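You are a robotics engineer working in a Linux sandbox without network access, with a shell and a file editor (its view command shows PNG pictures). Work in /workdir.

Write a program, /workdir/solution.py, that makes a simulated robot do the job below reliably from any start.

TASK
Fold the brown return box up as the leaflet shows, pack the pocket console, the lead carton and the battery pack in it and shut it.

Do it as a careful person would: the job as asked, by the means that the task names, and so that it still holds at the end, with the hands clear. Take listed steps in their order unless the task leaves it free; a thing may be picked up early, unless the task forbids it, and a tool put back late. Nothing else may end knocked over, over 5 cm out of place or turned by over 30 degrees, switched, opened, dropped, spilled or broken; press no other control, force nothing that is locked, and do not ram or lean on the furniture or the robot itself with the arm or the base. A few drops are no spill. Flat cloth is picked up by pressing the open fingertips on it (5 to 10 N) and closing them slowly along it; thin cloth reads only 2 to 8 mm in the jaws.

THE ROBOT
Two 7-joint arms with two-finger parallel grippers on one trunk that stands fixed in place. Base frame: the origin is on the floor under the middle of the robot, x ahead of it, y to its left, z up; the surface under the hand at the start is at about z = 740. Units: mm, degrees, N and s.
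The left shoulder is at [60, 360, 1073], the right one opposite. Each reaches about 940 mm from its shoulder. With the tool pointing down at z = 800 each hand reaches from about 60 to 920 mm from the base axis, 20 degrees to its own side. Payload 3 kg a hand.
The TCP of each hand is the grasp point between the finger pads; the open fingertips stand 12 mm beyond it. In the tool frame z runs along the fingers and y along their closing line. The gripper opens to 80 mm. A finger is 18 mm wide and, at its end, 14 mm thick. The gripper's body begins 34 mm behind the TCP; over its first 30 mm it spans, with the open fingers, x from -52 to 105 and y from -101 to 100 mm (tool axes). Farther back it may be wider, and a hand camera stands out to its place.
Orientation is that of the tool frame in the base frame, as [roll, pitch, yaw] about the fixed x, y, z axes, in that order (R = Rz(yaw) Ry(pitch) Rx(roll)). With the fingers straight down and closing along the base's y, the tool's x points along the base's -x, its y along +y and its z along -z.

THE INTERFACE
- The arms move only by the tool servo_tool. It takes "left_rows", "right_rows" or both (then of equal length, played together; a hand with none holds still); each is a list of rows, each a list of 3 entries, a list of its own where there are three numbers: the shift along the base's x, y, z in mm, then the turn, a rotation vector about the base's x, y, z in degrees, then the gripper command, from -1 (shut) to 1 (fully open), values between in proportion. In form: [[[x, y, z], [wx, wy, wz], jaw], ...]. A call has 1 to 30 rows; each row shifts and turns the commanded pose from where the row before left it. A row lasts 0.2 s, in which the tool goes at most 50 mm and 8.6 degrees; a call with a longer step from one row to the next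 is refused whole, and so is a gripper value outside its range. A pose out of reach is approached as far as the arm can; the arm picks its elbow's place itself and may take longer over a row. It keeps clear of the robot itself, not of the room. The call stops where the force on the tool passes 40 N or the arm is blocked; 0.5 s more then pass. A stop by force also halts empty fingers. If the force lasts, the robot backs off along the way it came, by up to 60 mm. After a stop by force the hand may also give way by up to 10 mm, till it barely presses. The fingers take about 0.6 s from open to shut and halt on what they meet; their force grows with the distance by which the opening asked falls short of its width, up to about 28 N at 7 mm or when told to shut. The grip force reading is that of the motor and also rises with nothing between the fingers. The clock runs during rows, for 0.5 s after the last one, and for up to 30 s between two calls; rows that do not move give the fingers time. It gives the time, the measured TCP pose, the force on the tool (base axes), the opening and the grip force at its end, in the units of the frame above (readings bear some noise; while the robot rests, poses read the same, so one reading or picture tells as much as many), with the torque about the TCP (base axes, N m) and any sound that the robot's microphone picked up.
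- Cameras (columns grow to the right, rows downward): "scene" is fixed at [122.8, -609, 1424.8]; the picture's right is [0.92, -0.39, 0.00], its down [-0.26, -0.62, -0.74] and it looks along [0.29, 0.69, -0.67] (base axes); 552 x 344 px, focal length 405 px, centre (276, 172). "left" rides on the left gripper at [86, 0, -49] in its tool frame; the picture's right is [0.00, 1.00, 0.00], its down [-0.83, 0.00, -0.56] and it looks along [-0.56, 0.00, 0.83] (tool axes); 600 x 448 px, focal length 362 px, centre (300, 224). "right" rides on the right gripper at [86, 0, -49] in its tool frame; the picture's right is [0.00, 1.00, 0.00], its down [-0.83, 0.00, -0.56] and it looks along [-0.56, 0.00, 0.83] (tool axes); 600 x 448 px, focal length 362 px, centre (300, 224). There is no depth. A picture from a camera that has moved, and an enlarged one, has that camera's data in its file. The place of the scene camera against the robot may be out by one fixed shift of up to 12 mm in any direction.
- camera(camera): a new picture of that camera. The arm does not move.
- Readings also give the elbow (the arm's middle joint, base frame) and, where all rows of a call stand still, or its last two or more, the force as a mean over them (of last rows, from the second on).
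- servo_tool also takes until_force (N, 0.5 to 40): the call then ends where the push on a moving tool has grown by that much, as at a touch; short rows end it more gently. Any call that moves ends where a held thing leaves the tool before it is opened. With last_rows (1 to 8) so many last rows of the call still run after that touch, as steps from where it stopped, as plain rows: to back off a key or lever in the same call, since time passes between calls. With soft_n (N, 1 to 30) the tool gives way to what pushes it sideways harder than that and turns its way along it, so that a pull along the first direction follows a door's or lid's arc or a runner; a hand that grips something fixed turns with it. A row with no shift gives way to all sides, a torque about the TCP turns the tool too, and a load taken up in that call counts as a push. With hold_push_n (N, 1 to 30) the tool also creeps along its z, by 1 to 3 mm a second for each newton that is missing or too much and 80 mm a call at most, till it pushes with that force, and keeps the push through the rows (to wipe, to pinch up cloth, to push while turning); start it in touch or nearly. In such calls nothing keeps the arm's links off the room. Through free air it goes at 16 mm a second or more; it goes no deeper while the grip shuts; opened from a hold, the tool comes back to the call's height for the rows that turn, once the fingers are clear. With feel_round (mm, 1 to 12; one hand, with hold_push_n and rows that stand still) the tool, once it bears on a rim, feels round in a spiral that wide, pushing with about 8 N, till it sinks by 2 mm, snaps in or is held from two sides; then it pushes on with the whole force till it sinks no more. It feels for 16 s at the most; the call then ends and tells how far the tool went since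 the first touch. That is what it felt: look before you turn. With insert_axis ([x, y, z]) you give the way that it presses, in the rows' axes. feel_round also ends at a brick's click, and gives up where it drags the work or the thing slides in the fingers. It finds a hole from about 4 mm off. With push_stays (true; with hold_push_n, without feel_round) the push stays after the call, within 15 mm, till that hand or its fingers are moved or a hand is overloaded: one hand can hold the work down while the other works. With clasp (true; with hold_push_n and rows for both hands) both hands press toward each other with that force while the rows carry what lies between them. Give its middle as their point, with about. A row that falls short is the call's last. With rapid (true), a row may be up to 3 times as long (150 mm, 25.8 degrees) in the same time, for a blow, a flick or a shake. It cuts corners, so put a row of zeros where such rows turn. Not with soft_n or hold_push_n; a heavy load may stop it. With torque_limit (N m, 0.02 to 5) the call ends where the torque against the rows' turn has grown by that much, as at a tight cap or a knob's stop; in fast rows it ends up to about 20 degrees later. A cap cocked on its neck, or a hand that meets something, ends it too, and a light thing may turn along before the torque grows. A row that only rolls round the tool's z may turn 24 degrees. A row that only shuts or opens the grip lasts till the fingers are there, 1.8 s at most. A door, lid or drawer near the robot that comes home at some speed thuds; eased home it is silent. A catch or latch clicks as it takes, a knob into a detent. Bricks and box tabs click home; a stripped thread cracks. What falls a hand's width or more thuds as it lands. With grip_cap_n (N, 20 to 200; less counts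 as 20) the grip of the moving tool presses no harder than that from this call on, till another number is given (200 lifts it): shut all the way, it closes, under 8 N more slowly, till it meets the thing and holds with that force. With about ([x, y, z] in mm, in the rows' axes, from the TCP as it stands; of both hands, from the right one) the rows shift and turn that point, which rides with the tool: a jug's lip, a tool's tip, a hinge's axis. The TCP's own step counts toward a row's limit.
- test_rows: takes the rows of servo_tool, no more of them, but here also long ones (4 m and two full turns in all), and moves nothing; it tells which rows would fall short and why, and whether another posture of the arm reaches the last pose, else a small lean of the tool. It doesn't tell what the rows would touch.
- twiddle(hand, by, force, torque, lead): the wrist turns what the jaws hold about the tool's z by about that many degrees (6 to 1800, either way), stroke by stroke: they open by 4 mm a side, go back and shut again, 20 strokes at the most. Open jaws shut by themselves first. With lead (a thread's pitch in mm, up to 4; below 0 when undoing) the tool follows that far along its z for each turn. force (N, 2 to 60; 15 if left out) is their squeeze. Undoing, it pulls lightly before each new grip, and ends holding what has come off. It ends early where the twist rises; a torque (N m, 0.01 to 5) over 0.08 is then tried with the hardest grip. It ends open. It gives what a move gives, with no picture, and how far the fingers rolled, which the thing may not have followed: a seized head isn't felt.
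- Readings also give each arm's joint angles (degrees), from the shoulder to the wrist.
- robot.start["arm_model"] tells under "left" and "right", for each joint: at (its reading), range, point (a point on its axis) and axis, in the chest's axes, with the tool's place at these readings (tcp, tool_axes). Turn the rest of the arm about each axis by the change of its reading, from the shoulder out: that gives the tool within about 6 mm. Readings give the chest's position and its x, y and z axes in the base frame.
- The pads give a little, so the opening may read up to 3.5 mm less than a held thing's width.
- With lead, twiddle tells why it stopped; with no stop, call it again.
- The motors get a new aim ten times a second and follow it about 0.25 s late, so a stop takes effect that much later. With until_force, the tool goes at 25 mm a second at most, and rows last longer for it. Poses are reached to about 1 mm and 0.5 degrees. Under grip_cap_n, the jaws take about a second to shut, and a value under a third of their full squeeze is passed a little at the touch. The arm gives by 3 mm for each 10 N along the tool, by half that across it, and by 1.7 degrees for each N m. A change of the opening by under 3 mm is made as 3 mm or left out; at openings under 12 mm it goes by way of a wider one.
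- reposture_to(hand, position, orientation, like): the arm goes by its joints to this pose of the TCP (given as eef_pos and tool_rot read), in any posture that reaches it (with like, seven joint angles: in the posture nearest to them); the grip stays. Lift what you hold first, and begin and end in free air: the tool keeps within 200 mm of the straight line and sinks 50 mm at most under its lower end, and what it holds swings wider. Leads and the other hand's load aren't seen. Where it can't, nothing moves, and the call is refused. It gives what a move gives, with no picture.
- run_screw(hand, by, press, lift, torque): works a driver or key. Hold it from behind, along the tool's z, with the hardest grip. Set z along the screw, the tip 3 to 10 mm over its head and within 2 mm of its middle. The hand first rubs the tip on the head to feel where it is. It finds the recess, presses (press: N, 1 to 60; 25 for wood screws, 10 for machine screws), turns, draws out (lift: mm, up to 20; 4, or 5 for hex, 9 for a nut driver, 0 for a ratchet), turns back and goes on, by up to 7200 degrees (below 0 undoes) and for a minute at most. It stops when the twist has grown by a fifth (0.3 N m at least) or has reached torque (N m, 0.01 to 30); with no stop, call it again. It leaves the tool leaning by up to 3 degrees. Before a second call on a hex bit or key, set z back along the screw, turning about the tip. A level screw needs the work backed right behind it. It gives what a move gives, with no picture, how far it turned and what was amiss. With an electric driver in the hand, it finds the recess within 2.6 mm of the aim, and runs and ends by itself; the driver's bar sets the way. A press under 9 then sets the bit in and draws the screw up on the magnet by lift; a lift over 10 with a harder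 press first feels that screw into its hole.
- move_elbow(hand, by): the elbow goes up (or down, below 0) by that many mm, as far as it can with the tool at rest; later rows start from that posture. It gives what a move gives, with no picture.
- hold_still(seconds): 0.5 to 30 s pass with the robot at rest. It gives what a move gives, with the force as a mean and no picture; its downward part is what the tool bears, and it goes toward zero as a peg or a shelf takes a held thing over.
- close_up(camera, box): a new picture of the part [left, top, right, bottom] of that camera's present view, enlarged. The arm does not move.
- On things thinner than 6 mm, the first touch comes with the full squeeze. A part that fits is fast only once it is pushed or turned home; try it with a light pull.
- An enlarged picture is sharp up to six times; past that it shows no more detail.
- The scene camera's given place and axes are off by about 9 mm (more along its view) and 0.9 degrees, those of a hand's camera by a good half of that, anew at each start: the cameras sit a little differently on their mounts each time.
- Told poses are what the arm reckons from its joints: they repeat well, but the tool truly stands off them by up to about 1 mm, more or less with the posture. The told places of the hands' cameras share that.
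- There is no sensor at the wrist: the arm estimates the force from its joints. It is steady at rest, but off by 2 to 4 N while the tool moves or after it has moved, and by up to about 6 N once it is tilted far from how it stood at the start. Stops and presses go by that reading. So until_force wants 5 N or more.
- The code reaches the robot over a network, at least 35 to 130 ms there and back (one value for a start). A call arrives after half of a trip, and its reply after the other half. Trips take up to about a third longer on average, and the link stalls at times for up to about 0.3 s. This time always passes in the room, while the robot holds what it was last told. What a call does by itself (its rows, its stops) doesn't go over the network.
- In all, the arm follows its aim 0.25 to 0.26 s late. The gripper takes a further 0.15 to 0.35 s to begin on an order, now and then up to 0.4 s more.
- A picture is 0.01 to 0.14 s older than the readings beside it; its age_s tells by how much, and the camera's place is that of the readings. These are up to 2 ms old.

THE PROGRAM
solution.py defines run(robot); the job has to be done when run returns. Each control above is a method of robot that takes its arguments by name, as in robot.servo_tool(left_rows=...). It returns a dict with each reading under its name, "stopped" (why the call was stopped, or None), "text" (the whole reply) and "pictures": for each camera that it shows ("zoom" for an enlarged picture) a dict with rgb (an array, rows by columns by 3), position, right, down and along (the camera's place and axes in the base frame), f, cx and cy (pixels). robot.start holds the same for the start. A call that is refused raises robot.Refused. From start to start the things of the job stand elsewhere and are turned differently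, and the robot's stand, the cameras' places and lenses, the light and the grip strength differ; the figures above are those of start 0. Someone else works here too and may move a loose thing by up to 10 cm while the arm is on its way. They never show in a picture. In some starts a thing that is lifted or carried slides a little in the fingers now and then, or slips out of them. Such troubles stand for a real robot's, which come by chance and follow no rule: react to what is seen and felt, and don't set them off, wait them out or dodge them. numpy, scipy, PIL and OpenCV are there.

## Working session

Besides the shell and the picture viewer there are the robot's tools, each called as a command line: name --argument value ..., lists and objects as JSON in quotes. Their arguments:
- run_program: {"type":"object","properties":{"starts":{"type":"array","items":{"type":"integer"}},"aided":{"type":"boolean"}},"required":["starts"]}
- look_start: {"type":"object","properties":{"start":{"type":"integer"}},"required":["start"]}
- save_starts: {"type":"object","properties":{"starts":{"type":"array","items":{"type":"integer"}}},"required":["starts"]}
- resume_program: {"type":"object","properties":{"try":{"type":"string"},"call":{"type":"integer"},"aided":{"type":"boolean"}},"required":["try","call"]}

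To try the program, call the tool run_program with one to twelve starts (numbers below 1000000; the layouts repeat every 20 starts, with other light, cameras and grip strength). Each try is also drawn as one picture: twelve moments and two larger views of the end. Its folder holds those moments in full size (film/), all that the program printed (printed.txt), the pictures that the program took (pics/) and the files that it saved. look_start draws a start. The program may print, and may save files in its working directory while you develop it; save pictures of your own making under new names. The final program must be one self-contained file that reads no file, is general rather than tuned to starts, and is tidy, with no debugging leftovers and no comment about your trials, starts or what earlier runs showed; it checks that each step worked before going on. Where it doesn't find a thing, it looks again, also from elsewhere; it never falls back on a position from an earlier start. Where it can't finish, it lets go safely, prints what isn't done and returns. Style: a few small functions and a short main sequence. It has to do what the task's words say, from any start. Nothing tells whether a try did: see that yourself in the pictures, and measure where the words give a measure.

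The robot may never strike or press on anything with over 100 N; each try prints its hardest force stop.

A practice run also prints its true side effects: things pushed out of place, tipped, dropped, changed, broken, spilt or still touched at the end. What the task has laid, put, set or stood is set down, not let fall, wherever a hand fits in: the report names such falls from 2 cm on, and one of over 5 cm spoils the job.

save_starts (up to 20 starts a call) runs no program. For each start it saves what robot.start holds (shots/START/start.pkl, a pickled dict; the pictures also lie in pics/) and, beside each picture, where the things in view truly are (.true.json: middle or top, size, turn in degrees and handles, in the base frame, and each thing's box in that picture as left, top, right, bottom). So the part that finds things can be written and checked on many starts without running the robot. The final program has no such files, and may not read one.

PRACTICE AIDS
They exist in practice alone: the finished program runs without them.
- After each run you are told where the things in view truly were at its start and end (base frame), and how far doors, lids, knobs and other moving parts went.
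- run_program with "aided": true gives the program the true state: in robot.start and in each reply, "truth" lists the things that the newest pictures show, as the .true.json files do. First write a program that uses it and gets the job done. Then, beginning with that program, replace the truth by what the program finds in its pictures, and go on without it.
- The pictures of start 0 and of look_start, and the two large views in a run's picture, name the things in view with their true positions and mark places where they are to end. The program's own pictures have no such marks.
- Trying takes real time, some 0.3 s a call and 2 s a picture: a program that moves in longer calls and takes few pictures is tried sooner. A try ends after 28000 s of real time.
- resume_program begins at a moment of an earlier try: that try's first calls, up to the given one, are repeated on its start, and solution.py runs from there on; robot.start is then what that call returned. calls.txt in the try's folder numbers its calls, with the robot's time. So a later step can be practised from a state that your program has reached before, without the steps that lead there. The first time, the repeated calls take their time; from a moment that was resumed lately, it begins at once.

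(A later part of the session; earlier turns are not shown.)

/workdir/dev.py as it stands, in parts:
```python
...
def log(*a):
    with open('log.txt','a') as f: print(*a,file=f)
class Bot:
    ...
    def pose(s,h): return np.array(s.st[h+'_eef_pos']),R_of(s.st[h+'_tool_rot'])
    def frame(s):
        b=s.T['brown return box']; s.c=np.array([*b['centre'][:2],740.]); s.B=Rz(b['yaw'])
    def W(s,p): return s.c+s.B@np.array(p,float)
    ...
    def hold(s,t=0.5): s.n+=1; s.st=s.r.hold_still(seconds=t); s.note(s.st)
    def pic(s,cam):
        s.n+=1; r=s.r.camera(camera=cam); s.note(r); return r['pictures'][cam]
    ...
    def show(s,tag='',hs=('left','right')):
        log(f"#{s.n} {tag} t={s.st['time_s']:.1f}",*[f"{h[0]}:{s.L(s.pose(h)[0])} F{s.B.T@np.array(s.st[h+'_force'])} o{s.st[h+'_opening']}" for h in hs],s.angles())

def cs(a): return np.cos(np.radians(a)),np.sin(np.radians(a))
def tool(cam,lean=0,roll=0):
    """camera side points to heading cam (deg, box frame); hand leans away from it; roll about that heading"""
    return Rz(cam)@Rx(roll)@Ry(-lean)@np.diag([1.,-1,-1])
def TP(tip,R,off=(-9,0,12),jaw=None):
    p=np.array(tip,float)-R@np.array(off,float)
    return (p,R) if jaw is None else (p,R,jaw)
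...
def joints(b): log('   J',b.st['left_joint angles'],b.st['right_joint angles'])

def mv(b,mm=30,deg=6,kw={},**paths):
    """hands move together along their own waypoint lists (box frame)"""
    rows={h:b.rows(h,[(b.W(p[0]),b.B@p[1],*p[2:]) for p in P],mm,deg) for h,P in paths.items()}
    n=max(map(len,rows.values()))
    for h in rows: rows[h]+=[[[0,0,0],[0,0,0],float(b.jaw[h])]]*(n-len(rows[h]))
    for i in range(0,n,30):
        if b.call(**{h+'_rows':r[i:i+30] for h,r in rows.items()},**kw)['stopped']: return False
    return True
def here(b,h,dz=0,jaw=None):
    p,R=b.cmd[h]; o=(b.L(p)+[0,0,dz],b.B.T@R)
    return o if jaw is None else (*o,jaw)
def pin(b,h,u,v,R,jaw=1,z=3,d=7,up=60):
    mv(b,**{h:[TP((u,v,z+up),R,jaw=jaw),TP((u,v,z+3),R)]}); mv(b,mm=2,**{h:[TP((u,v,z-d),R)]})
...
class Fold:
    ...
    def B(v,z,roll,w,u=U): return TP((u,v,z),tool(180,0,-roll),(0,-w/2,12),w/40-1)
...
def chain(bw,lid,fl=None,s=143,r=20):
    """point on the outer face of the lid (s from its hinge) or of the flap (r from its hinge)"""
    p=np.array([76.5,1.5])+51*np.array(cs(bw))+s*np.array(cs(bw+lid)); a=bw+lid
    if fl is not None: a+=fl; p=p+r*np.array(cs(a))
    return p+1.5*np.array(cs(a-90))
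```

```bash
cd /workdir && ./l2
```

```text
/workdir/runs/043_start5
#1 start t=473.7 l:[ 91.6 211.8 120.3] F[ 0.5  2.  -1.4] o39.8 r:[-135.8  197.9  125.1] F[-0.1  1.9  2.3] o0.0 wL=85 wR=90 fl=53 | [447.0, 5.0, 742.0] y-5.0 t0
#4 pinned t=481.1 l:[ 91.5 211.8 120.4] F[-0.5  1.  -0.7] o39.8 r:[  2.  -79.9  67.3] F[ 0.8  0.2 23.2] o59.9 wL=85 wR=90 fl=53 | [447.0, 5.0, 741.0] y-5.0 t0
#7 astride t=487.1 l:[  0.5 287.9  27.7] F[ 0.5  1.8 -0.6] o28.0 r:[  1.  -80.8  67.1] F[ 0.2 -2.1 25.1] o59.6 wL=85 wR=90 fl=53 | [447.0, 5.0, 741.0] y-5.0 t0
#10 pinched t=489.7 l:[  0.9 281.   30. ] F[ 0.8  2.5 -0.6] o2.8 r:[  1.  -80.7  67.1] F[ 0.8 -1.  25. ] o59.9 lid=1 wL=85 wR=90 fl=66 | [447.0, 5.0, 741.0] y-5.0 t0
#12 bw15 t=492.4 l:[  0.1 268.   90.2] F[ 1.   1.2 -2.9] o2.8 r:[  1.1 -80.9  67.1] F[ 0.8 -1.4 24.1] o59.9 bw=11 lid=9 wL=85 wR=90 fl=55 | [447.0, 6.0, 743.0] y-5.0 t1
#14 bw30 t=494.8 l:[ -0.4 236.4 144.7] F[ 1.5  2.9 -1. ] o2.8 r:[  1.4 -81.8  67.2] F[ 0.6 -4.3 23.6] o59.9 bw=16 lid=22 wL=85 wR=90 fl=43 | [447.0, 6.0, 745.0] y-5.0 t2
#16 bw50 t=497.3 l:[  0.3 182.5 191.5] F[-0.   2.5 -1.6] o2.8 r:[  1.5 -83.5  67. ] F[ 1.9 -6.8 24. ] o59.9 bw=19 lid=41 wL=85 wR=90 fl=30 | [447.0, 7.0, 748.0] y-5.0 t5
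#18 bw70 t=499.9 l:[  0.3 115.7 218.6] F[1.5 1.6 0.1] o2.8 r:[  1.6 -83.3  66.6] F[ 3.9 -6.6 22.9] o59.6 bw=20 lid=62 wL=85 wR=90 fl=16 | [447.0, 10.0, 754.0] y-5.0 t9
#20 bw86 t=502.1 l:[  0.5  57.4 222.5] F[1.5 1.8 0.4] o2.8 r:[  1.3 -82.7  65.9] F[ 1.5 -5.5 18.9] o59.9 bw=20 lid=79 wL=85 wR=90 fl=2 | [447.0, 14.0, 760.0] y-4.0 t14
#22 bw91 t=503.4 l:[  0.7  39.9 220.6] F[ 2.7  3.3 -0.7] o2.8 r:[  1.4 -82.8  65.4] F[ 1.  -5.3 18.5] o59.9 bw=20 lid=84 wL=85 wR=90 fl=-2 | [447.0, 15.0, 763.0] y-4.0 t16
#24 held t=509.2 l:[  0.6  39.7 220.7] F[ 2.7  3.3 -0.6] o2.8 r:[  1.  -82.6  65. ] F[ 0.2 -5.2 18. ] o59.9 bw=20 lid=84 wL=85 wR=90 fl=-2 | [447.0, 16.0, 763.0] y-5.0 t16
   J [-74.4, -21.7, 117.1, 121.6, -3.4, 65.8, 38.4] [33.2, 23.1, -9.8, 142.8, 110.5, 57.7, 17.3]
#25 back t=512.6 l:[  0.2 188.3 186.4] F[-0.5  0.2  0. ] o2.8 r:[ -0.5 -80.6  60.4] F[3.5 0.9 3.7] o59.9 bw=11 lid=55 wL=85 wR=90 fl=28 | [447.0, 21.0, 747.0] y-5.0 t4
#28 rest t=515.2 l:[  0.  188.8 247. ] F[ 1.1  1.1 -1.8] o39.8 r:[ -0.4 -80.5  60.3] F[3.3 1.4 4.2] o59.9 lid=43 wL=85 wR=90 fl=27 | [447.0, 15.0, 741.0] y-5.0 t0
#32 end t=516.6 l:[  0.3 188.6 246.7] F[ 0.4  1.5 -1.3] o39.8 r:[ -0.6 -80.9 120.7] F[1.2 0.5 3.7] o59.9 bw=6 lid=43 wL=85 wR=90 fl=27 | [447.0, 15.0, 741.0] y-5.0 t0
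   J [-88.1, 25.7, 114.6, 142.0, -36.7, 58.7, 46.5] [33.8, 12.8, -9.6, 146.4, 106.3, 53.6, 24.0]
{'name': 'pocket console', 'centre': [431.0, -269.0, 757.0], 'size': [112.0, 54.0, 18.0], 'yaw': -72.0, 'tilt': 0, 'foot_top_z': [748.0, 766.0]}
{'name': 'lead carton', 'centre': [518.0, -245.0, 758.0], 'size': [85.0, 42.0, 20.0], 'yaw': -79.0, 'tilt': 0, 'foot_top_z': [748.0, 768.0]}
{'name': 'battery pack', 'centre': [600.0, -223.0, 756.0], 'size': [58.0, 44.0, 17.0], 'yaw': -69.0, 'tilt': 0, 'foot_top_z': [748.0, 765.0]}
{'name': 'order board', 'centre': [508.0, -248.0, 744.0], 'size': [150.0, 280.0, 8.0], 'yaw': -75.0, 'tilt': 0, 'foot_top_z': [740.0, 748.0]}
```

```bash
cd /workdir && cat >> dev.py <<'EOF'
def flap_pose(bw,lid,roll,jaw,r=30,u=0):
    p=np.array([76.5,1.5])+51*np.array(cs(bw))+143*np.array(cs(bw+lid))+r*np.array(cs(90-roll))
    return np.array([u,*p]),tool(180,0,roll),jaw
EOF
cat > solution.py <<'EOF'
import sys; sys.path.insert(0,'/workdir')
from dev import *
def run(robot):
    b=Bot(robot); b.pic('scene'); b.frame(); b.show('start')
    H=tool(62,45)
    mv(b,right=[here(b,'right',30),TP((-55,-51,130),H,jaw=1)]); pin(b,'right',-55,-51,H,jaw=1,z=54,d=7,up=30); b.show('pinned'); joints(b)
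    U=-20
    p0=flap_pose(0,0,37,0,u=U)[0]; R=tool(180,0,20)
    mv(b,left=[(p0+[0,25,90],R,-.3),(p0+[0,12,30],R,-.3)]); mv(b,mm=10,left=[(p0+[0,0,2],R,-.3)]); b.pic('scene'); b.show('astride')
    mv(b,left=[flap_pose(0,0,22,-1,u=U)]); b.hold(.5); b.pic('scene'); b.show('pinched')
    for A in ((5,10,15),(20,30),(40,50),(60,70),(80,86),(91,)):
        mv(b,mm=10,deg=4,left=[flap_pose(a,8*min(a/30,1),22-a*.55,-1,u=U) for a in A]); b.pic('scene'); b.show(f'bw{A[-1]}')
    b.hold(5); b.pic('scene'); b.show('held'); joints(b)
    mv(b,mm=15,deg=5,left=[flap_pose(a,4,22-a*.6,-1,u=U) for a in (80,70,60,50)]); b.show('back')
    mv(b,left=[here(b,'left',0,0)]); mv(b,left=[here(b,'left',60,0)]); b.pic('scene'); b.show('rest')
    mv(b,right=[here(b,'right',60)]); b.pic('scene'); b.pic('left'); b.pic('right'); b.show('end'); joints(b)
EOF
```

```text
(no output)
```

resume_program --try "runs/041_start5" --call 315 --aided true

```text
start 5: the program crashed; ended at 474 s after 1 calls; force stops 0; side effects: none; picture: runs/044_start5/film.png
truly, at the start (base frame, mm): brown return box middle [469.0, 63.0, 741.0], turned -12.0 degrees; pocket console middle [431.0, -269.0, 757.0], turned -72.0 degrees; brown return box inside top [469.0, 65.0, 743.0], turned -12.0 degrees; lead carton middle [518.0, -245.0, 758.0], turned -79.0 degrees; battery pack middle [600.0, -223.0, 756.0], turned -69.0 degrees; order board middle [508.0, -248.0, 744.0], turned -75.0 degrees; brown return box front wall middle [448.0, -37.0, 741.0], turned to -0.0 degrees (shut 90.0, open 0.0); brown return box back wall middle [491.0, 163.0, 741.0], turned to -0.0 degrees (shut 90.0, open 0.0); brown return box right side middle [589.0, 38.0, 741.0], turned to 0.0 degrees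 (shut 90.0, open 0.0); brown return box wall top middle [442.0, -65.0, 741.0], turned to -0.0 degrees (shut 90.0, open 0.0); brown return box left side middle [350.0, 89.0, 741.0], turned to 0.0 degrees (shut 90.0, open 0.0); brown return box right front ear middle [567.0, -62.0, 741.0], turned to -0.0 degrees (shut 90.0, open 0.0); brown return box right back ear middle [610.0, 137.0, 741.0], turned to 0.0 degrees (shut 90.0, open 0.0); brown return box inner wall middle [436.0, -93.0, 741.0], turned to -0.0 degrees (shut 90.0, open 0.0); brown return box left front ear middle [328.0, -11.0, 741.0], turned to -0.0 degrees (shut 90.0, open 0.0); brown return box left back ear middle [371.0, 188.0, 741.0], turned to 0.0 degrees (shut 90.0, open 0.0)
truly, at the end (base frame, mm): brown return box right lid wing middle [556.0, 199.0, 761.0], turned to 90.0 degrees (shut 90.0, open 0.0); brown return box left lid wing middle [371.0, 215.0, 761.0], turned to 84.7 degrees (shut 90.0, open 0.0); brown return box lid middle [464.0, 204.0, 742.0], turned to -0.0 degrees (shut 90.0, open 0.0); brown return box lid flap middle [471.0, 288.0, 758.0], turned to 52.8 degrees (shut 90.0, open 0.0); brown return box left back ear middle [386.0, 89.0, 767.0], turned to 80.3 degrees (shut 90.0, open 0.0); brown return box back wall middle [456.0, 107.0, 742.0], turned to 0.0 degrees (shut 90.0, open 0.0); box leaflet middle [797.0, 230.0, 873.0], turned -75.0 degrees
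truly, parts that move: brown return box front wall turns from 90 (shut) to 0 (open) degrees: -0 at the start, -0 to -0 on the way, -0 at the end; brown return box back wall turns from 90 (shut) to 0 (open) degrees: -0 at the start, -0 to -0 on the way, 0 at the end; brown return box right side turns from 90 (shut) to 0 (open) degrees: 0 at the start, 0 to 0 on the way, 0 at the end; brown return box wall top turns from 90 (shut) to 0 (open) degrees: -0 at the start, -0 to -0 on the way, -0 at the end; brown return box left side turns from 90 (shut) to 0 (open) degrees: 0 at the start, 0 to 0 on the way, 0 at the end; brown return box right front ear turns from 90 (shut) to 0 (open) degrees: -0 at the start, -0 to -0 on the way, -0 at the end; brown return box right back ear turns from 90 (shut) to 0 (open) degrees: 0 at the start, 0 to 0 on the way, 0 at the end; brown return box inner wall turns from 90 (shut) to 0 (open) degrees: -0 at the start, -0 to -0 on the way, -0 at the end
Traceback (most recent call last):
  File "solution.py", line 4, in run
    b=Bot(robot); b.pic('scene'); b.frame(); b.show('start')
                                  ~~~~~~~^^
  File "/workdir/dev.py", line 24, in frame
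    b=s.T['brown return box']; s.c=np.array([*b['centre'][:2],740.]); s.B=Rz(b['yaw'])
      ~~~^^^^^^^^^^^^^^^^^^^^
KeyError: 'brown return box'
```

```bash
cd /workdir && ./l2
```

```text
/workdir/runs/044_start5
cut: /workdir/runs/044_start5/log.txt: No such file or directory
```

```bash
cd /workdir && sed -i "s/b=Bot(robot); b.pic('scene'); b.frame()/b=Bot(robot); b.pic('right'); b.pic('scene'); b.T.setdefault('brown return box',dict(centre=[447,5,742],yaw=-5,tilt=0)); b.frame()/" solution.py
```

```text
(no output)
```

resume_program --try "runs/041_start5" --call 315 --aided true

```text
start 5: the program ran to its end; ended at 516 s after 33 calls; force stops 0; side effects: none; picture: runs/045_start5/film.png
truly, at the start (base frame, mm): brown return box middle [469.0, 63.0, 741.0], turned -12.0 degrees; pocket console middle [431.0, -269.0, 757.0], turned -72.0 degrees; brown return box inside top [469.0, 65.0, 743.0], turned -12.0 degrees; lead carton middle [518.0, -245.0, 758.0], turned -79.0 degrees; battery pack middle [600.0, -223.0, 756.0], turned -69.0 degrees; order board middle [508.0, -248.0, 744.0], turned -75.0 degrees; brown return box front wall middle [448.0, -37.0, 741.0], turned to -0.0 degrees (shut 90.0, open 0.0); brown return box back wall middle [491.0, 163.0, 741.0], turned to -0.0 degrees (shut 90.0, open 0.0); brown return box right side middle [589.0, 38.0, 741.0], turned to 0.0 degrees (shut 90.0, open 0.0); brown return box wall top middle [442.0, -65.0, 741.0], turned to -0.0 degrees (shut 90.0, open 0.0); brown return box left side middle [350.0, 89.0, 741.0], turned to 0.0 degrees (shut 90.0, open 0.0); brown return box right front ear middle [567.0, -62.0, 741.0], turned to -0.0 degrees (shut 90.0, open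 0.0); brown return box right back ear middle [610.0, 137.0, 741.0], turned to 0.0 degrees (shut 90.0, open 0.0); brown return box inner wall middle [436.0, -93.0, 741.0], turned to -0.0 degrees (shut 90.0, open 0.0); brown return box left front ear middle [328.0, -11.0, 741.0], turned to -0.0 degrees (shut 90.0, open 0.0); brown return box left back ear middle [371.0, 188.0, 741.0], turned to 0.0 degrees (shut 90.0, open 0.0)
truly, at the end (base frame, mm): brown return box middle [448.0, 5.0, 741.0], turned -5.0 degrees; brown return box inside top [448.0, 7.0, 743.0], turned -5.0 degrees; lead carton middle [518.0, -245.0, 758.0], turned -79.0 degrees; brown return box wall top middle [442.0, -68.0, 793.0], turned to 86.8 degrees (shut 90.0, open 0.0); brown return box lid flap middle [465.0, 223.0, 893.0], turned to 41.0 degrees (shut 90.0, open 0.0); brown return box inner wall middle [442.0, -64.0, 768.0], turned to 92.4 degrees (shut 90.0, open 0.0); brown return box front wall middle [441.0, -71.0, 767.0], turned to 89.4 degrees (shut 90.0, open 0.0); brown return box left side middle [351.0, 13.0, 767.0], turned to 89.4 degrees (shut 90.0, open 0.0); brown return box left back ear middle [386.0, 87.0, 767.0], turned to 83.9 degrees (shut 90.0, open 0.0); brown return box lid middle [461.0, 174.0, 819.0], turned to 17.8 degrees (shut 90.0, open 0.0); brown return box left lid wing middle [367.0, 170.0, 835.0], turned to 84.7 degrees (shut 90.0, open 0.0); brown return box right side middle [544.0, -3.0, 767.0], turned to 89.1 degrees (shut 90.0, open 0.0); brown return box right lid wing middle [552.0, 155.0, 835.0], turned to 90.0 degrees (shut 90.0, open 0.0); brown return box back wall middle [456.0, 104.0, 754.0], turned to 29.5 degrees (shut 90.0, open 0.0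); brown return box right back ear middle [522.0, 76.0, 767.0], turned to 83.3 degrees (shut 90.0, open 0.0); order board middle [508.0, -248.0, 744.0], turned -75.0 degrees
truly, parts that move: brown return box front wall turns from 90 (shut) to 0 (open) degrees: -0 at the start, -0 to 89.4 on the way, 89.4 at the end; brown return box back wall turns from 90 (shut) to 0 (open) degrees: -0 at the start, -0 to 66.3 on the way, 29.5 at the end; brown return box right side turns from 90 (shut) to 0 (open) degrees: 0 at the start, 0 to 89.1 on the way, 89.1 at the end; brown return box wall top turns from 90 (shut) to 0 (open) degrees: -0 at the start, -0 to 86.8 on the way, 86.8 at the end; brown return box left side turns from 90 (shut) to 0 (open) degrees: 0 at the start, 0 to 89.5 on the way, 89.4 at the end; brown return box right front ear turns from 90 (shut) to 0 (open) degrees: -0 at the start, -0 to -0 on the way, -0 at the end; brown return box right back ear turns from 90 (shut) to 0 (open) degrees: 0 at the start, 0 to 83.5 on the way, 83.3 at the end; brown return box inner wall turns from 90 (shut) to 0 (open) degrees: -0 at the start, -0 to 93 on the way, 92.4 at the end
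```

```bash
cd /workdir && ./l2
```

```text
/workdir/runs/045_start5
#2 start t=473.7 l:[ 91.5 211.8 120.4] F[ 0.5  2.  -1.4] o39.8 r:[-135.9  197.8  125.1] F[-0.1  1.9  2.3] o0.0 wL=85 wR=90 fl=53 | [447, 5, 742] y-5 t0
#5 pinned t=480.4 l:[ 91.5 212.1 120.4] F[-0.1  1.7 -0.9] o39.8 r:[-55.9 -52.5  68. ] F[-4.2  0.5 18.2] o79.5 wL=85 wR=90 fl=53 | [447, 5, 742] y-5 t0
   J [-42.7, 26.9, 53.8, 135.6, -3.1, 26.7, 95.5] [58.7, 16.8, -13.8, 145.5, 158.2, 28.7, 13.3]
#8 astride t=486.4 l:[-20.5 287.7  28. ] F[-1.2  0.6 -0.7] o28.0 r:[-55.9 -52.3  67.8] F[-3.6 -0.2 18.6] o79.5 wL=85 wR=90 fl=53 | [447, 5, 742] y-5 t0
#11 pinched t=489.0 l:[-20.3 282.3  30.3] F[ 0.3  3.8 -1.9] o2.8 r:[-55.8 -52.1  67.7] F[-3.4 -0.4 17.7] o79.8 wL=85 wR=90 fl=68 | [447, 5, 742] y-5 t0
#13 bw15 t=491.7 l:[-20.8 267.7  90.6] F[-0.2  3.8 -1.4] o2.8 r:[-55.6 -52.2  67.7] F[-2.6 -1.5 18.7] o79.8 bw=11 lid=10 wL=85 wR=90 fl=56 | [447, 5, 742] y-5 t0
#15 bw30 t=494.1 l:[-20.6 236.5 144.2] F[-0.3  3.1 -1.9] o2.8 r:[-55.6 -52.9  68. ] F[-0.9 -3.1 19.6] o80.1 bw=18 lid=22 wL=85 wR=90 fl=44 | [448.0, 5.0, 743.0] y-5.0 t1
#17 bw50 t=496.5 l:[-20.9 181.9 191.8] F[ 1.3  0.7 -4.3] o2.8 r:[-55.3 -53.9  68.8] F[-0.2 -5.5 22.9] o80.1 bw=21 lid=40 wL=85 wR=90 fl=30 | [448.0, 7.0, 747.0] y-4.0 t4
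#19 bw70 t=498.9 l:[-20.7 115.5 218.2] F[ 2.1  2.2 -6. ] o2.8 r:[-55.8 -54.7  69.7] F[-1.3 -6.2 26. ] o80.1 bw=33 lid=50 wL=85 wR=90 fl=18 | [447.0, 8.0, 749.0] y-4.0 t5
#21 bw86 t=501.3 l:[-20.2  56.9 222.3] F[ 2.5  1.6 -1.7] o2.8 r:[-55.7 -51.9  68.6] F[-2.7  0.6 21.7] o80.1 bw=63 lid=36 wL=85 wR=90 fl=13 | [447.0, 9.0, 746.0] y-4.0 t3
#23 bw91 t=502.5 l:[-20.1  50.4 221.8] F[ 3.5  1.1 -1.6] o2.8 r:[-55.7 -51.8  68.6] F[-2.7  0.1 21.9] o80.1 bw=66 lid=35 wL=85 wR=90 fl=13 | [447.0, 9.0, 745.0] y-4.0 t3
#25 held t=508.3 l:[-20.2  50.3 221.9] F[ 2.9  1.2 -1.5] o2.8 r:[-55.7 -52.   68.6] F[-2.6 -0.1 21.9] o80.1 bw=66 lid=35 wL=85 wR=90 fl=13 | [447.0, 9.0, 745.0] y-4.0 t3
   J [-76.6, -11.4, 121.3, 127.1, -12.0, 64.1, 45.7] [58.1, 16.7, -13.4, 145.6, 157.0, 29.0, 14.7]
#26 back t=511.8 l:[-21.  199.1 187.2] F[-0.5 -1.9 -3. ] o2.8 r:[-55.4 -51.7  68.5] F[-1.4 -0.4 21.6] o80.1 bw=36 lid=16 wL=85 wR=90 fl=41 | [448.0, 8.0, 745.0] y-5.0 t3
#29 rest t=514.3 l:[-20.5 199.9 247.8] F[ 0.1  1.1 -0.5] o39.8 r:[-55.6 -51.7  67.9] F[-1.5  1.3 17.3] o79.5 bw=30 lid=18 wL=85 wR=90 fl=41 | [448.0, 6.0, 741.0] y-5.0 t0
#33 end t=515.7 l:[-20.4 200.2 247.5] F[-0.1  1.5 -0.3] o39.8 r:[-56.1 -53.2 121.5] F[1.3 0.8 2.7] o80.1 bw=30 lid=18 wL=85 wR=90 fl=41 | [448.0, 5.0, 741.0] y-5.0 t0
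   J [-95.6, 29.5, 120.3, 146.3, -37.1, 58.3, 46.4] [57.5, 7.4, -12.2, 146.7, 152.6, 20.5, 18.7]
```

```bash
cd /workdir && tail -12 runs/045_start5/calls.txt | cut -c1-200; cat > solution.py <<'EOF'
import sys; sys.path.insert(0,'/workdir')
from dev import *
def run(robot):
    b=Bot(robot); b.pic('right'); b.T.setdefault('brown return box',dict(centre=[448,5,742],yaw=-5,tilt=0)); b.frame(); b.show('start')
    def Lp(p,lean,jaw=.3): return TP((0,*p),tool(90,-lean),(-9,0,12),jaw)
    def Rp(p,lean=70,jaw=.3,x=-9): return TP((0,*p),tool(90,lean),(x,0,12),jaw)
    mv(b,right=[Rp((-90,140),50),Rp((-74,90))]); pin(b,'right',0,-73,tool(90,70),jaw=.3,z=54,d=7,up=20); b.show('pinned'); joints(b)
    p,R,_=Lp((290,230),40)
    b.st=robot.reposture_to(hand='left',position=list(b.W(p)),orientation=list(Rot.from_matrix(b.B@R).as_euler('xyz',degrees=True)),like=[10,10,0,130,0,60,-70]); b.cmd['left']=b.pose('left'); joints(b)
    mv(b,left=[Lp((270,110),78),Lp(chain(24,18,s=85)+[0,4],78)]); b.pic('scene'); b.show('behind'); joints(b)
    for A in (((40,15,72),(55,15,62)),((70,15,52),(80,15,44)),((91,15,36),),((92,30,25),),((92,42,15),),((92,52,8),),((92,60,0),)):
        mv(b,mm=6,deg=3,left=[Lp(chain(w,l,s=85),e) for w,l,e in A]); b.pic('scene'); b.show(f'close{A[-1]}')
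    joints(b)
    mv(b,right=[Rp((-76,60)),Rp((-125,62))]); b.pic('scene'); b.show('unpinned')
    mv(b,right=[Rp((-125,135),70,x=9)]); b.pic('right')
    for f in (50,70,90,108):
        mv(b,mm=8,right=[Rp(chain(91,60,f,r=28),70,x=9)]); b.pic('scene'); b.show(f'flap{f}')
    for l in (66,72,77):
        mv(b,mm=5,left=[Lp(chain(92,l,s=85),0)],right=[Rp(chain(91,l,107,r=28 if l<70 else 28-(l-66)*1.6),70,x=9)]); b.pic('scene'); b.show(f'both{l}')
    mv(b,right=[Rp((-130,100),70,x=9)]); b.pic('scene'); b.show('free')
    for l in (82,86,89,91):
        mv(b,mm=3,left=[Lp(chain(91,l,s=85),0)]); b.pic('scene'); b.show(f'lid{l}')
    mv(b,mm=5,left=[here(b,'left',40)]); b.hold(2); b.pic('scene'); b.pic('right'); b.pic('left'); b.show('end')
EOF
```

```text
337 502.5 s servo_tool
338 502.6 s camera
339 508.3 s hold_still
340 508.5 s camera
341 511.8 s servo_tool
342 513.0 s servo_tool
343 514.3 s servo_tool
344 514.5 s camera
345 515.7 s servo_tool
346 515.9 s camera
347 516.1 s camera
348 516.2 s camera
```

resume_program --try "runs/045_start5" --call 348 --aided true

```text
start 5: the program ran to its end; ended at 530 s after 6 calls; force stops 1, the hardest at 84 N; side effects: parcel roll is still touched; picture: runs/046_start5/film.png
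truly, at the start (base frame, mm): brown return box middle [469.0, 63.0, 741.0], turned -12.0 degrees; pocket console middle [431.0, -269.0, 757.0], turned -72.0 degrees; brown return box inside top [469.0, 65.0, 743.0], turned -12.0 degrees; lead carton middle [518.0, -245.0, 758.0], turned -79.0 degrees; battery pack middle [600.0, -223.0, 756.0], turned -69.0 degrees; order board middle [508.0, -248.0, 744.0], turned -75.0 degrees; brown return box front wall middle [448.0, -37.0, 741.0], turned to -0.0 degrees (shut 90.0, open 0.0); brown return box back wall middle [491.0, 163.0, 741.0], turned to -0.0 degrees (shut 90.0, open 0.0); brown return box right side middle [589.0, 38.0, 741.0], turned to 0.0 degrees (shut 90.0, open 0.0); brown return box wall top middle [442.0, -65.0, 741.0], turned to -0.0 degrees (shut 90.0, open 0.0); brown return box left side middle [350.0, 89.0, 741.0], turned to 0.0 degrees (shut 90.0, open 0.0); brown return box right front ear middle [567.0, -62.0, 741.0], turned to -0.0 degrees (shut 90.0, open 0.0); brown return box right back ear middle [610.0, 137.0, 741.0], turned to 0.0 degrees (shut 90.0, open 0.0); brown return box inner wall middle [436.0, -93.0, 741.0], turned to -0.0 degrees (shut 90.0, open 0.0); brown return box left front ear middle [328.0, -11.0, 741.0], turned to -0.0 degrees (shut 90.0, open 0.0); brown return box left back ear middle [371.0, 188.0, 741.0], turned to 0.0 degrees (shut 90.0, open 0.0)
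truly, at the end (base frame, mm): brown return box middle [448.0, 5.0, 741.0], turned -5.0 degrees; brown return box inside top [448.0, 7.0, 743.0], turned -5.0 degrees; battery pack middle [600.0, -223.0, 756.0], turned -69.0 degrees; brown return box wall top middle [442.0, -68.0, 793.0], turned to 86.8 degrees (shut 90.0, open 0.0); brown return box front wall middle [442.0, -71.0, 767.0], turned to 89.4 degrees (shut 90.0, open 0.0); brown return box inner wall middle [442.0, -64.0, 768.0], turned to 92.4 degrees (shut 90.0, open 0.0); brown return box lid flap middle [465.0, 223.0, 893.0], turned to 41.0 degrees (shut 90.0, open 0.0); brown return box lid middle [461.0, 174.0, 819.0], turned to 17.8 degrees (shut 90.0, open 0.0); brown return box right lid wing middle [552.0, 155.0, 835.0], turned to 90.0 degrees (shut 90.0, open 0.0); brown return box left lid wing middle [367.0, 170.0, 835.0], turned to 84.6 degrees (shut 90.0, open 0.0); brown return box right side middle [544.0, -3.0, 767.0], turned to 89.1 degrees (shut 90.0, open 0.0); brown return box left side middle [351.0, 13.0, 767.0], turned to 89.4 degrees (shut 90.0, open 0.0); brown return box back wall middle [456.0, 104.0, 754.0], turned to 29.5 degrees (shut 90.0, open 0.0); brown return box right back ear middle [522.0, 76.0, 767.0], turned to 83.4 degrees (shut 90.0, open 0.0); brown return box left back ear middle [386.0, 87.0, 767.0], turned to 83.9 degrees (shut 90.0, open 0.0); order board middle [508.0, -248.0, 744.0], turned -75.0 degrees
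truly, parts that move: brown return box front wall turns from 90 (shut) to 0 (open) degrees: -0 at the start, -0 to 90.4 on the way, 89.4 at the end; brown return box back wall turns from 90 (shut) to 0 (open) degrees: -0 at the start, -0 to 66.3 on the way, 29.5 at the end; brown return box right side turns from 90 (shut) to 0 (open) degrees: 0 at the start, 0 to 89.1 on the way, 89.1 at the end; brown return box wall top turns from 90 (shut) to 0 (open) degrees: -0 at the start, -0 to 86.8 on the way, 86.8 at the end; brown return box left side turns from 90 (shut) to 0 (open) degrees: 0 at the start, 0 to 89.4 on the way, 89.4 at the end; brown return box right front ear turns from 90 (shut) to 0 (open) degrees: -0 at the start, -0 to -0 on the way, -0 at the end; brown return box right back ear turns from 90 (shut) to 0 (open) degrees: 0 at the start, 0 to 83.4 on the way, 83.4 at the end; brown return box inner wall turns from 90 (shut) to 0 (open) degrees: -0 at the start, -0 to 92.4 on the way, 92.4 at the end
```

```bash
cd /workdir && ./l2
```

```text
/workdir/runs/046_start5
#1 start t=516.2 l:[-21.5 200.  247.5] F[ 0.1  1.5 -0.1] o39.8 r:[-56.8 -53.  121.7] F[1.3 0.8 2.4] o80.1 bw=30 lid=18 wL=85 wR=90 fl=41 | [448.0, 5.0, 741.0] y-5.0 t0
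#4 pinned t=521.9 l:[-21.8 200.  247.6] F[ 0.3  2.  -0.5] o39.8 r:[  0.7 -80.3  66. ] F[ 0.7 -1.4 20.8] o52.1 bw=30 lid=18 wL=85 wR=90 fl=41 | [448.0, 5.0, 741.0] y-5.0 t0
   J [-95.5, 29.5, 120.3, 146.3, -37.1, 58.3, 46.4] [38.3, 28.3, -18.5, 142.6, 113.4, 74.3, 13.5]
   J [42.2, -12.0, -48.4, 146.3, 37.5, 56.2, -125.3] [38.2, 28.4, -18.5, 142.6, 113.4, 74.3, 13.5]
  TXT stopped in row 10 (left hand): the force on the tool passed its limit at 84 N (the readings are from after the stop); the commanded pose is now the measured one
#5 STOPPED t=530.2 l:[  2.9 242.5  90.3] F[-0.9  1.9 -1.6] o51.8 r:[  0.9 -79.9  66.3] F[2.1 1.4 6.4] o52.1 bw=30 lid=18 wL=85 wR=90 fl=41 | [448.0, 5.0, 741.0] y-5.0 t0
```

View /workdir/runs/046_start5/film.png

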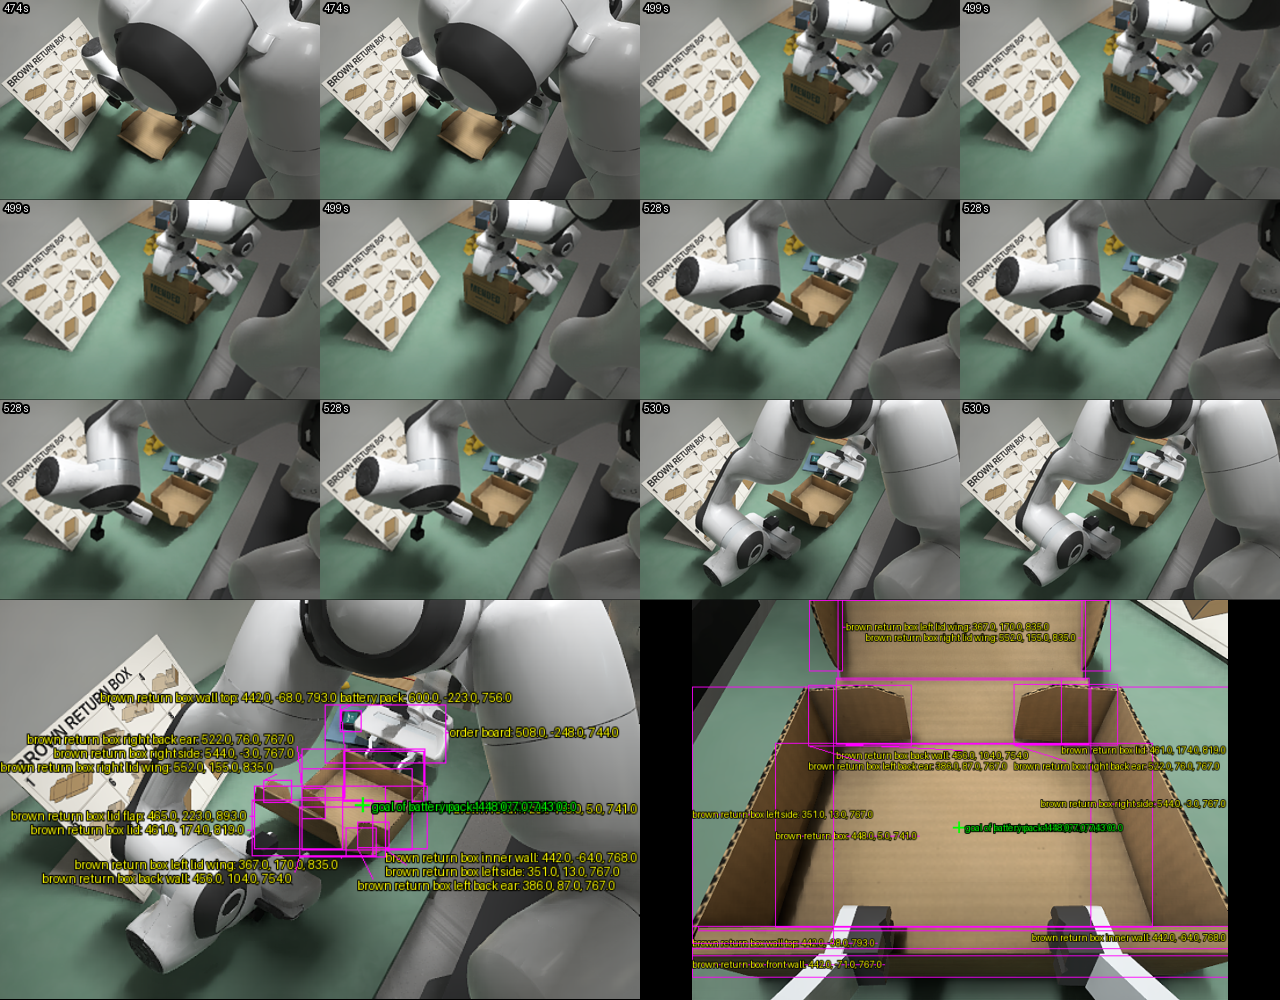

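```bash
cd /workdir && python3 - <<'EOF'
import json,glob
for s in range(20):
    T={}
    for f in glob.glob(f'shots/{s}/pics/*.true.json'):
        for t in json.load(open(f))['things']: T[t['name']]=t
    print(s,[(k,[int(x) for x in t['centre']],[int(x) for x in t.get('size',[])],t.get('yaw')) for k,t in T.items() if not k.startswith('brown') and k not in('pocket console','lead carton','battery pack')])
EOF
```

```text
0 [('box leaflet', [769, 80, 873], [420, 193, 265], -90.0), ('order board', [382, -209, 744], [150, 280, 8], -12.0), ('yellow cloth', [749, -363, 766], [], None)]
1 [('order board', [588, -344, 744], [150, 280, 8], -12.0)]
2 [('order board', [592, -145, 744], [150, 280, 8], 174.0)]
3 [('order board', [665, -152, 744], [150, 280, 8], -144.0)]
4 [('order board', [459, -125, 744], [150, 280, 8], -18.0)]
5 [('order board', [508, -248, 744], [150, 280, 8], -75.0)]
6 [('box leaflet', [874, 36, 873], [420, 193, 265], -80.0), ('order board', [420, -339, 744], [150, 280, 8], 11.0)]
7 [('order board', [571, -200, 744], [150, 280, 8], 80.0), ('red power lead', [726, -474, 743], [], None)]
8 [('order board', [567, -119, 744], [150, 280, 8], 9.0), ('yellow cloth', [749, -213, 766], [], None), ('box leaflet', [840, 252, 873], [420, 193, 265], -76.0)]
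9 [('yellow cloth', [799, -264, 766], [], None), ('order board', [537, -170, 744], [150, 280, 8], 162.0), ('red power lead', [626, -474, 743], [], None), ('red power plug', [740, -498, 746], [13, 13, 50], -90.0)]
10 [('order board', [526, -303, 744], [150, 280, 8], 125.0), ('red power lead', [626, -624, 743], [], None)]
11 [('order board', [641, -175, 744], [150, 280, 8], -117.0)]
12 [('red power lead', [577, -524, 743], [], None), ('yellow cloth', [749, -313, 766], [], None), ('red power plug', [690, -548, 746], [13, 13, 50], -90.0), ('box leaflet', [798, 67, 873], [420, 193, 265], -110.0), ('order board', [444, -224, 744], [150, 280, 8], 61.0)]
13 []
14 [('box leaflet', [731, 131, 873], [420, 193, 265], -87.0), ('order board', [549, -350, 744], [150, 280, 8], -180.0), ('yellow cloth', [749, -413, 766], [], None), ('red power lead', [577, -624, 743], [], None)]
15 [('box leaflet', [845, 230, 873], [420, 193, 265], -90.0), ('order board', [536, -186, 744], [150, 280, 8], -112.0), ('yellow cloth', [799, -313, 766], [], None)]
16 [('box leaflet', [805, 169, 873], [420, 193, 265], -75.0), ('yellow cloth', [749, -314, 766], [], None), ('order board', [525, -232, 744], [150, 280, 8], 178.0)]
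17 [('order board', [437, -272, 744], [150, 280, 8], 53.0)]
18 [('order board', [603, -202, 744], [150, 280, 8], 57.0)]
19 [('order board', [497, -137, 744], [150, 280, 8], -67.0), ('red power lead', [626, -474, 743], [], None), ('yellow cloth', [799, -264, 766], [], None)]
```

```bash
cd /workdir && cat >> dev.py <<'EOF'
import itertools
PARTS={'body':((-22,22),(-102,102),(-100,-34)),'block':((-52,-22),(-30,30),(-90,-49)),'cam':((68,104),(-15,15),(-67,-31))}
CORN={k:np.array(list(itertools.product(*v)),float) for k,v in PARTS.items()}
_mv=mv
def mv(b,mm=30,deg=6,kw={},**paths):
    for h,P in paths.items():
        for p in P:
            for k,c in CORN.items():
                z=(c@p[1].T)[:,2].min()+p[0][2]
                if z<6: log('LOW',h,k,z,p[0]); raise SystemExit
    return _mv(b,mm,deg,kw,**paths)
EOF
cat > solution.py <<'EOF'
import sys; sys.path.insert(0,'/workdir')
from dev import *
def run(robot):
    b=Bot(robot); b.pic('right'); b.T.setdefault('brown return box',dict(centre=[448,5,742],yaw=-5,tilt=0)); b.frame(); b.show('start')
    U=-30
    def Lp(p,roll): return TP((U,*p),tool(180,0,roll),(0,-14,12),-1)
    def Rp(p,lean=70,jaw=-1,x=-9): return TP((30,*p),tool(90,lean),(x,0,12),jaw)
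    mv(b,right=[Rp((-90,140),50),Rp((-74,90))]); pin(b,'right',30,-73,tool(90,70),jaw=-1,z=54,d=7,up=20); b.show('pinned'); joints(b)
    p,R,_=Lp((280,230),30)
    b.st=robot.reposture_to(hand='left',position=list(b.W(p)),orientation=list(Rot.from_matrix(b.B@R).as_euler('xyz',degrees=True)),like=[10,10,0,130,0,60,10]); b.cmd['left']=b.pose('left'); joints(b)
    S=126
    mv(b,left=[Lp((270,150),62),Lp(chain(26,18,s=S),62)]); b.pic('scene'); b.show('behind'); joints(b)
    for A in (((40,18,58),(55,20,52)),((70,25,42),(80,28,36)),((91,32,30),),((92,42,25),),((92,52,25),),((92,60,25),)):
        mv(b,mm=6,deg=3,left=[Lp(chain(w,l,s=S),e) for w,l,e in A]); b.pic('scene'); b.show(f'close{A[-1]}')
    joints(b)
    mv(b,right=[Rp((-76,60)),Rp((-125,62))]); b.pic('scene'); b.show('unpinned')
    mv(b,right=[Rp((-125,125),70,x=9)]); b.pic('right')
    for f in (40,70,90,108):
        mv(b,mm=8,right=[Rp(chain(91,60,f,r=28),70,x=9)]); b.pic('scene'); b.show(f'flap{f}')
    for l in (66,72,77):
        mv(b,mm=5,left=[Lp(chain(92,l,s=S),25)],right=[Rp(chain(91,l,107,r=28 if l<70 else 28-(l-66)*1.2),70,x=9)]); b.pic('scene'); b.show(f'both{l}')
    mv(b,right=[Rp((-130,100),70,x=9)]); b.pic('scene'); b.show('free')
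    for l in (82,86,89,91):
        mv(b,mm=3,left=[Lp(chain(91,l,s=S),15)]); b.pic('scene'); b.show(f'lid{l}')
    mv(b,mm=5,left=[here(b,'left',40)]); b.hold(2); b.pic('scene'); b.pic('right'); b.pic('left'); b.show('end')
EOF
python3 -c "
from dev import *
print(tool(180,0,60))"
```

```text
[[-1.   0.  -0. ]
 [ 0.   0.5 -0.9]
 [ 0.  -0.9 -0.5]]
```

resume_program --try "runs/045_start5" --call 348 --aided true

```text
start 5: the program ran to its end; ended at 572 s after 52 calls; force stops 0; side effects: parcel lid is still touched; picture: runs/047_start5/film.png
truly, at the start (base frame, mm): brown return box middle [469.0, 63.0, 741.0], turned -12.0 degrees; pocket console middle [431.0, -269.0, 757.0], turned -72.0 degrees; brown return box inside top [469.0, 65.0, 743.0], turned -12.0 degrees; lead carton middle [518.0, -245.0, 758.0], turned -79.0 degrees; battery pack middle [600.0, -223.0, 756.0], turned -69.0 degrees; order board middle [508.0, -248.0, 744.0], turned -75.0 degrees; brown return box front wall middle [448.0, -37.0, 741.0], turned to -0.0 degrees (shut 90.0, open 0.0); brown return box back wall middle [491.0, 163.0, 741.0], turned to -0.0 degrees (shut 90.0, open 0.0); brown return box right side middle [589.0, 38.0, 741.0], turned to 0.0 degrees (shut 90.0, open 0.0); brown return box wall top middle [442.0, -65.0, 741.0], turned to -0.0 degrees (shut 90.0, open 0.0); brown return box left side middle [350.0, 89.0, 741.0], turned to 0.0 degrees (shut 90.0, open 0.0); brown return box right front ear middle [567.0, -62.0, 741.0], turned to -0.0 degrees (shut 90.0, open 0.0); brown return box right back ear middle [610.0, 137.0, 741.0], turned to 0.0 degrees (shut 90.0, open 0.0); brown return box inner wall middle [436.0,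 -93.0, 741.0], turned to -0.0 degrees (shut 90.0, open 0.0); brown return box left front ear middle [328.0, -11.0, 741.0], turned to -0.0 degrees (shut 90.0, open 0.0); brown return box left back ear middle [371.0, 188.0, 741.0], turned to 0.0 degrees (shut 90.0, open 0.0)
truly, at the end (base frame, mm): brown return box middle [432.0, 22.0, 741.0], turned 10.0 degrees; pocket console middle [431.0, -269.0, 757.0], turned -72.0 degrees; lead carton middle [518.0, -245.0, 758.0], turned -79.0 degrees; battery pack middle [600.0, -223.0, 756.0], turned -69.0 degrees; brown return box lid flap middle [445.0, -56.0, 833.0], turned to -6.0 degrees (shut 90.0, open 0.0); brown return box wall top middle [444.0, -50.0, 793.0], turned to 88.0 degrees (shut 90.0, open 0.0); brown return box lid middle [430.0, 32.0, 809.0], turned to 80.3 degrees (shut 90.0, open 0.0); brown return box inner wall middle [444.0, -47.0, 768.0], turned to 91.1 degrees (shut 90.0, open 0.0); brown return box front wall middle [445.0, -54.0, 767.0], turned to 89.4 degrees (shut 90.0, open 0.0); brown return box left front ear middle [378.0, -62.0, 767.0], turned to 89.6 degrees (shut 90.0, open 0.0); brown return box left lid wing middle [340.0, 9.0, 791.0], turned to 87.6 degrees (shut 90.0, open 0.0); brown return box left side middle [336.0, 5.0, 767.0], turned to 89.2 degrees (shut 90.0, open 0.0); brown return box right lid wing middle [522.0, 40.0, 791.0], turned to 90.0 degrees (shut 90.0, open 0.0); brown return box back wall middle [418.0, 99.0, 767.0], turned to 86.3 degrees (shut 90.0, open 0.0); order board middle [508.0, -248.0, 744.0], turned -75.0 degrees; brown return box right side middle [527.0, 39.0, 767.0], turned to 89.2 degrees (shut 90.0, open 0.0)
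truly, parts that move: brown return box front wall turns from 90 (shut) to 0 (open) degrees: -0 at the start, -0 to 90.1 on the way, 89.4 at the end; brown return box back wall turns from 90 (shut) to 0 (open) degrees: -0 at the start, -0 to 90.5 on the way, 86.3 at the end; brown return box right side turns from 90 (shut) to 0 (open) degrees: 0 at the start, 0 to 89.2 on the way, 89.2 at the end; brown return box wall top turns from 90 (shut) to 0 (open) degrees: -0 at the start, -0 to 88 on the way, 88 at the end; brown return box left side turns from 90 (shut) to 0 (open) degrees: 0 at the start, 0 to 89.4 on the way, 89.2 at the end; brown return box right front ear turns from 90 (shut) to 0 (open) degrees: -0 at the start, -0 to -0 on the way, -0 at the end; brown return box right back ear turns from 90 (shut) to 0 (open) degrees: 0 at the start, 0 to 90.1 on the way, 89.3 at the end; brown return box inner wall turns from 90 (shut) to 0 (open) degrees: -0 at the start, -0 to 92.4 on the way, 91.1 at the end
```

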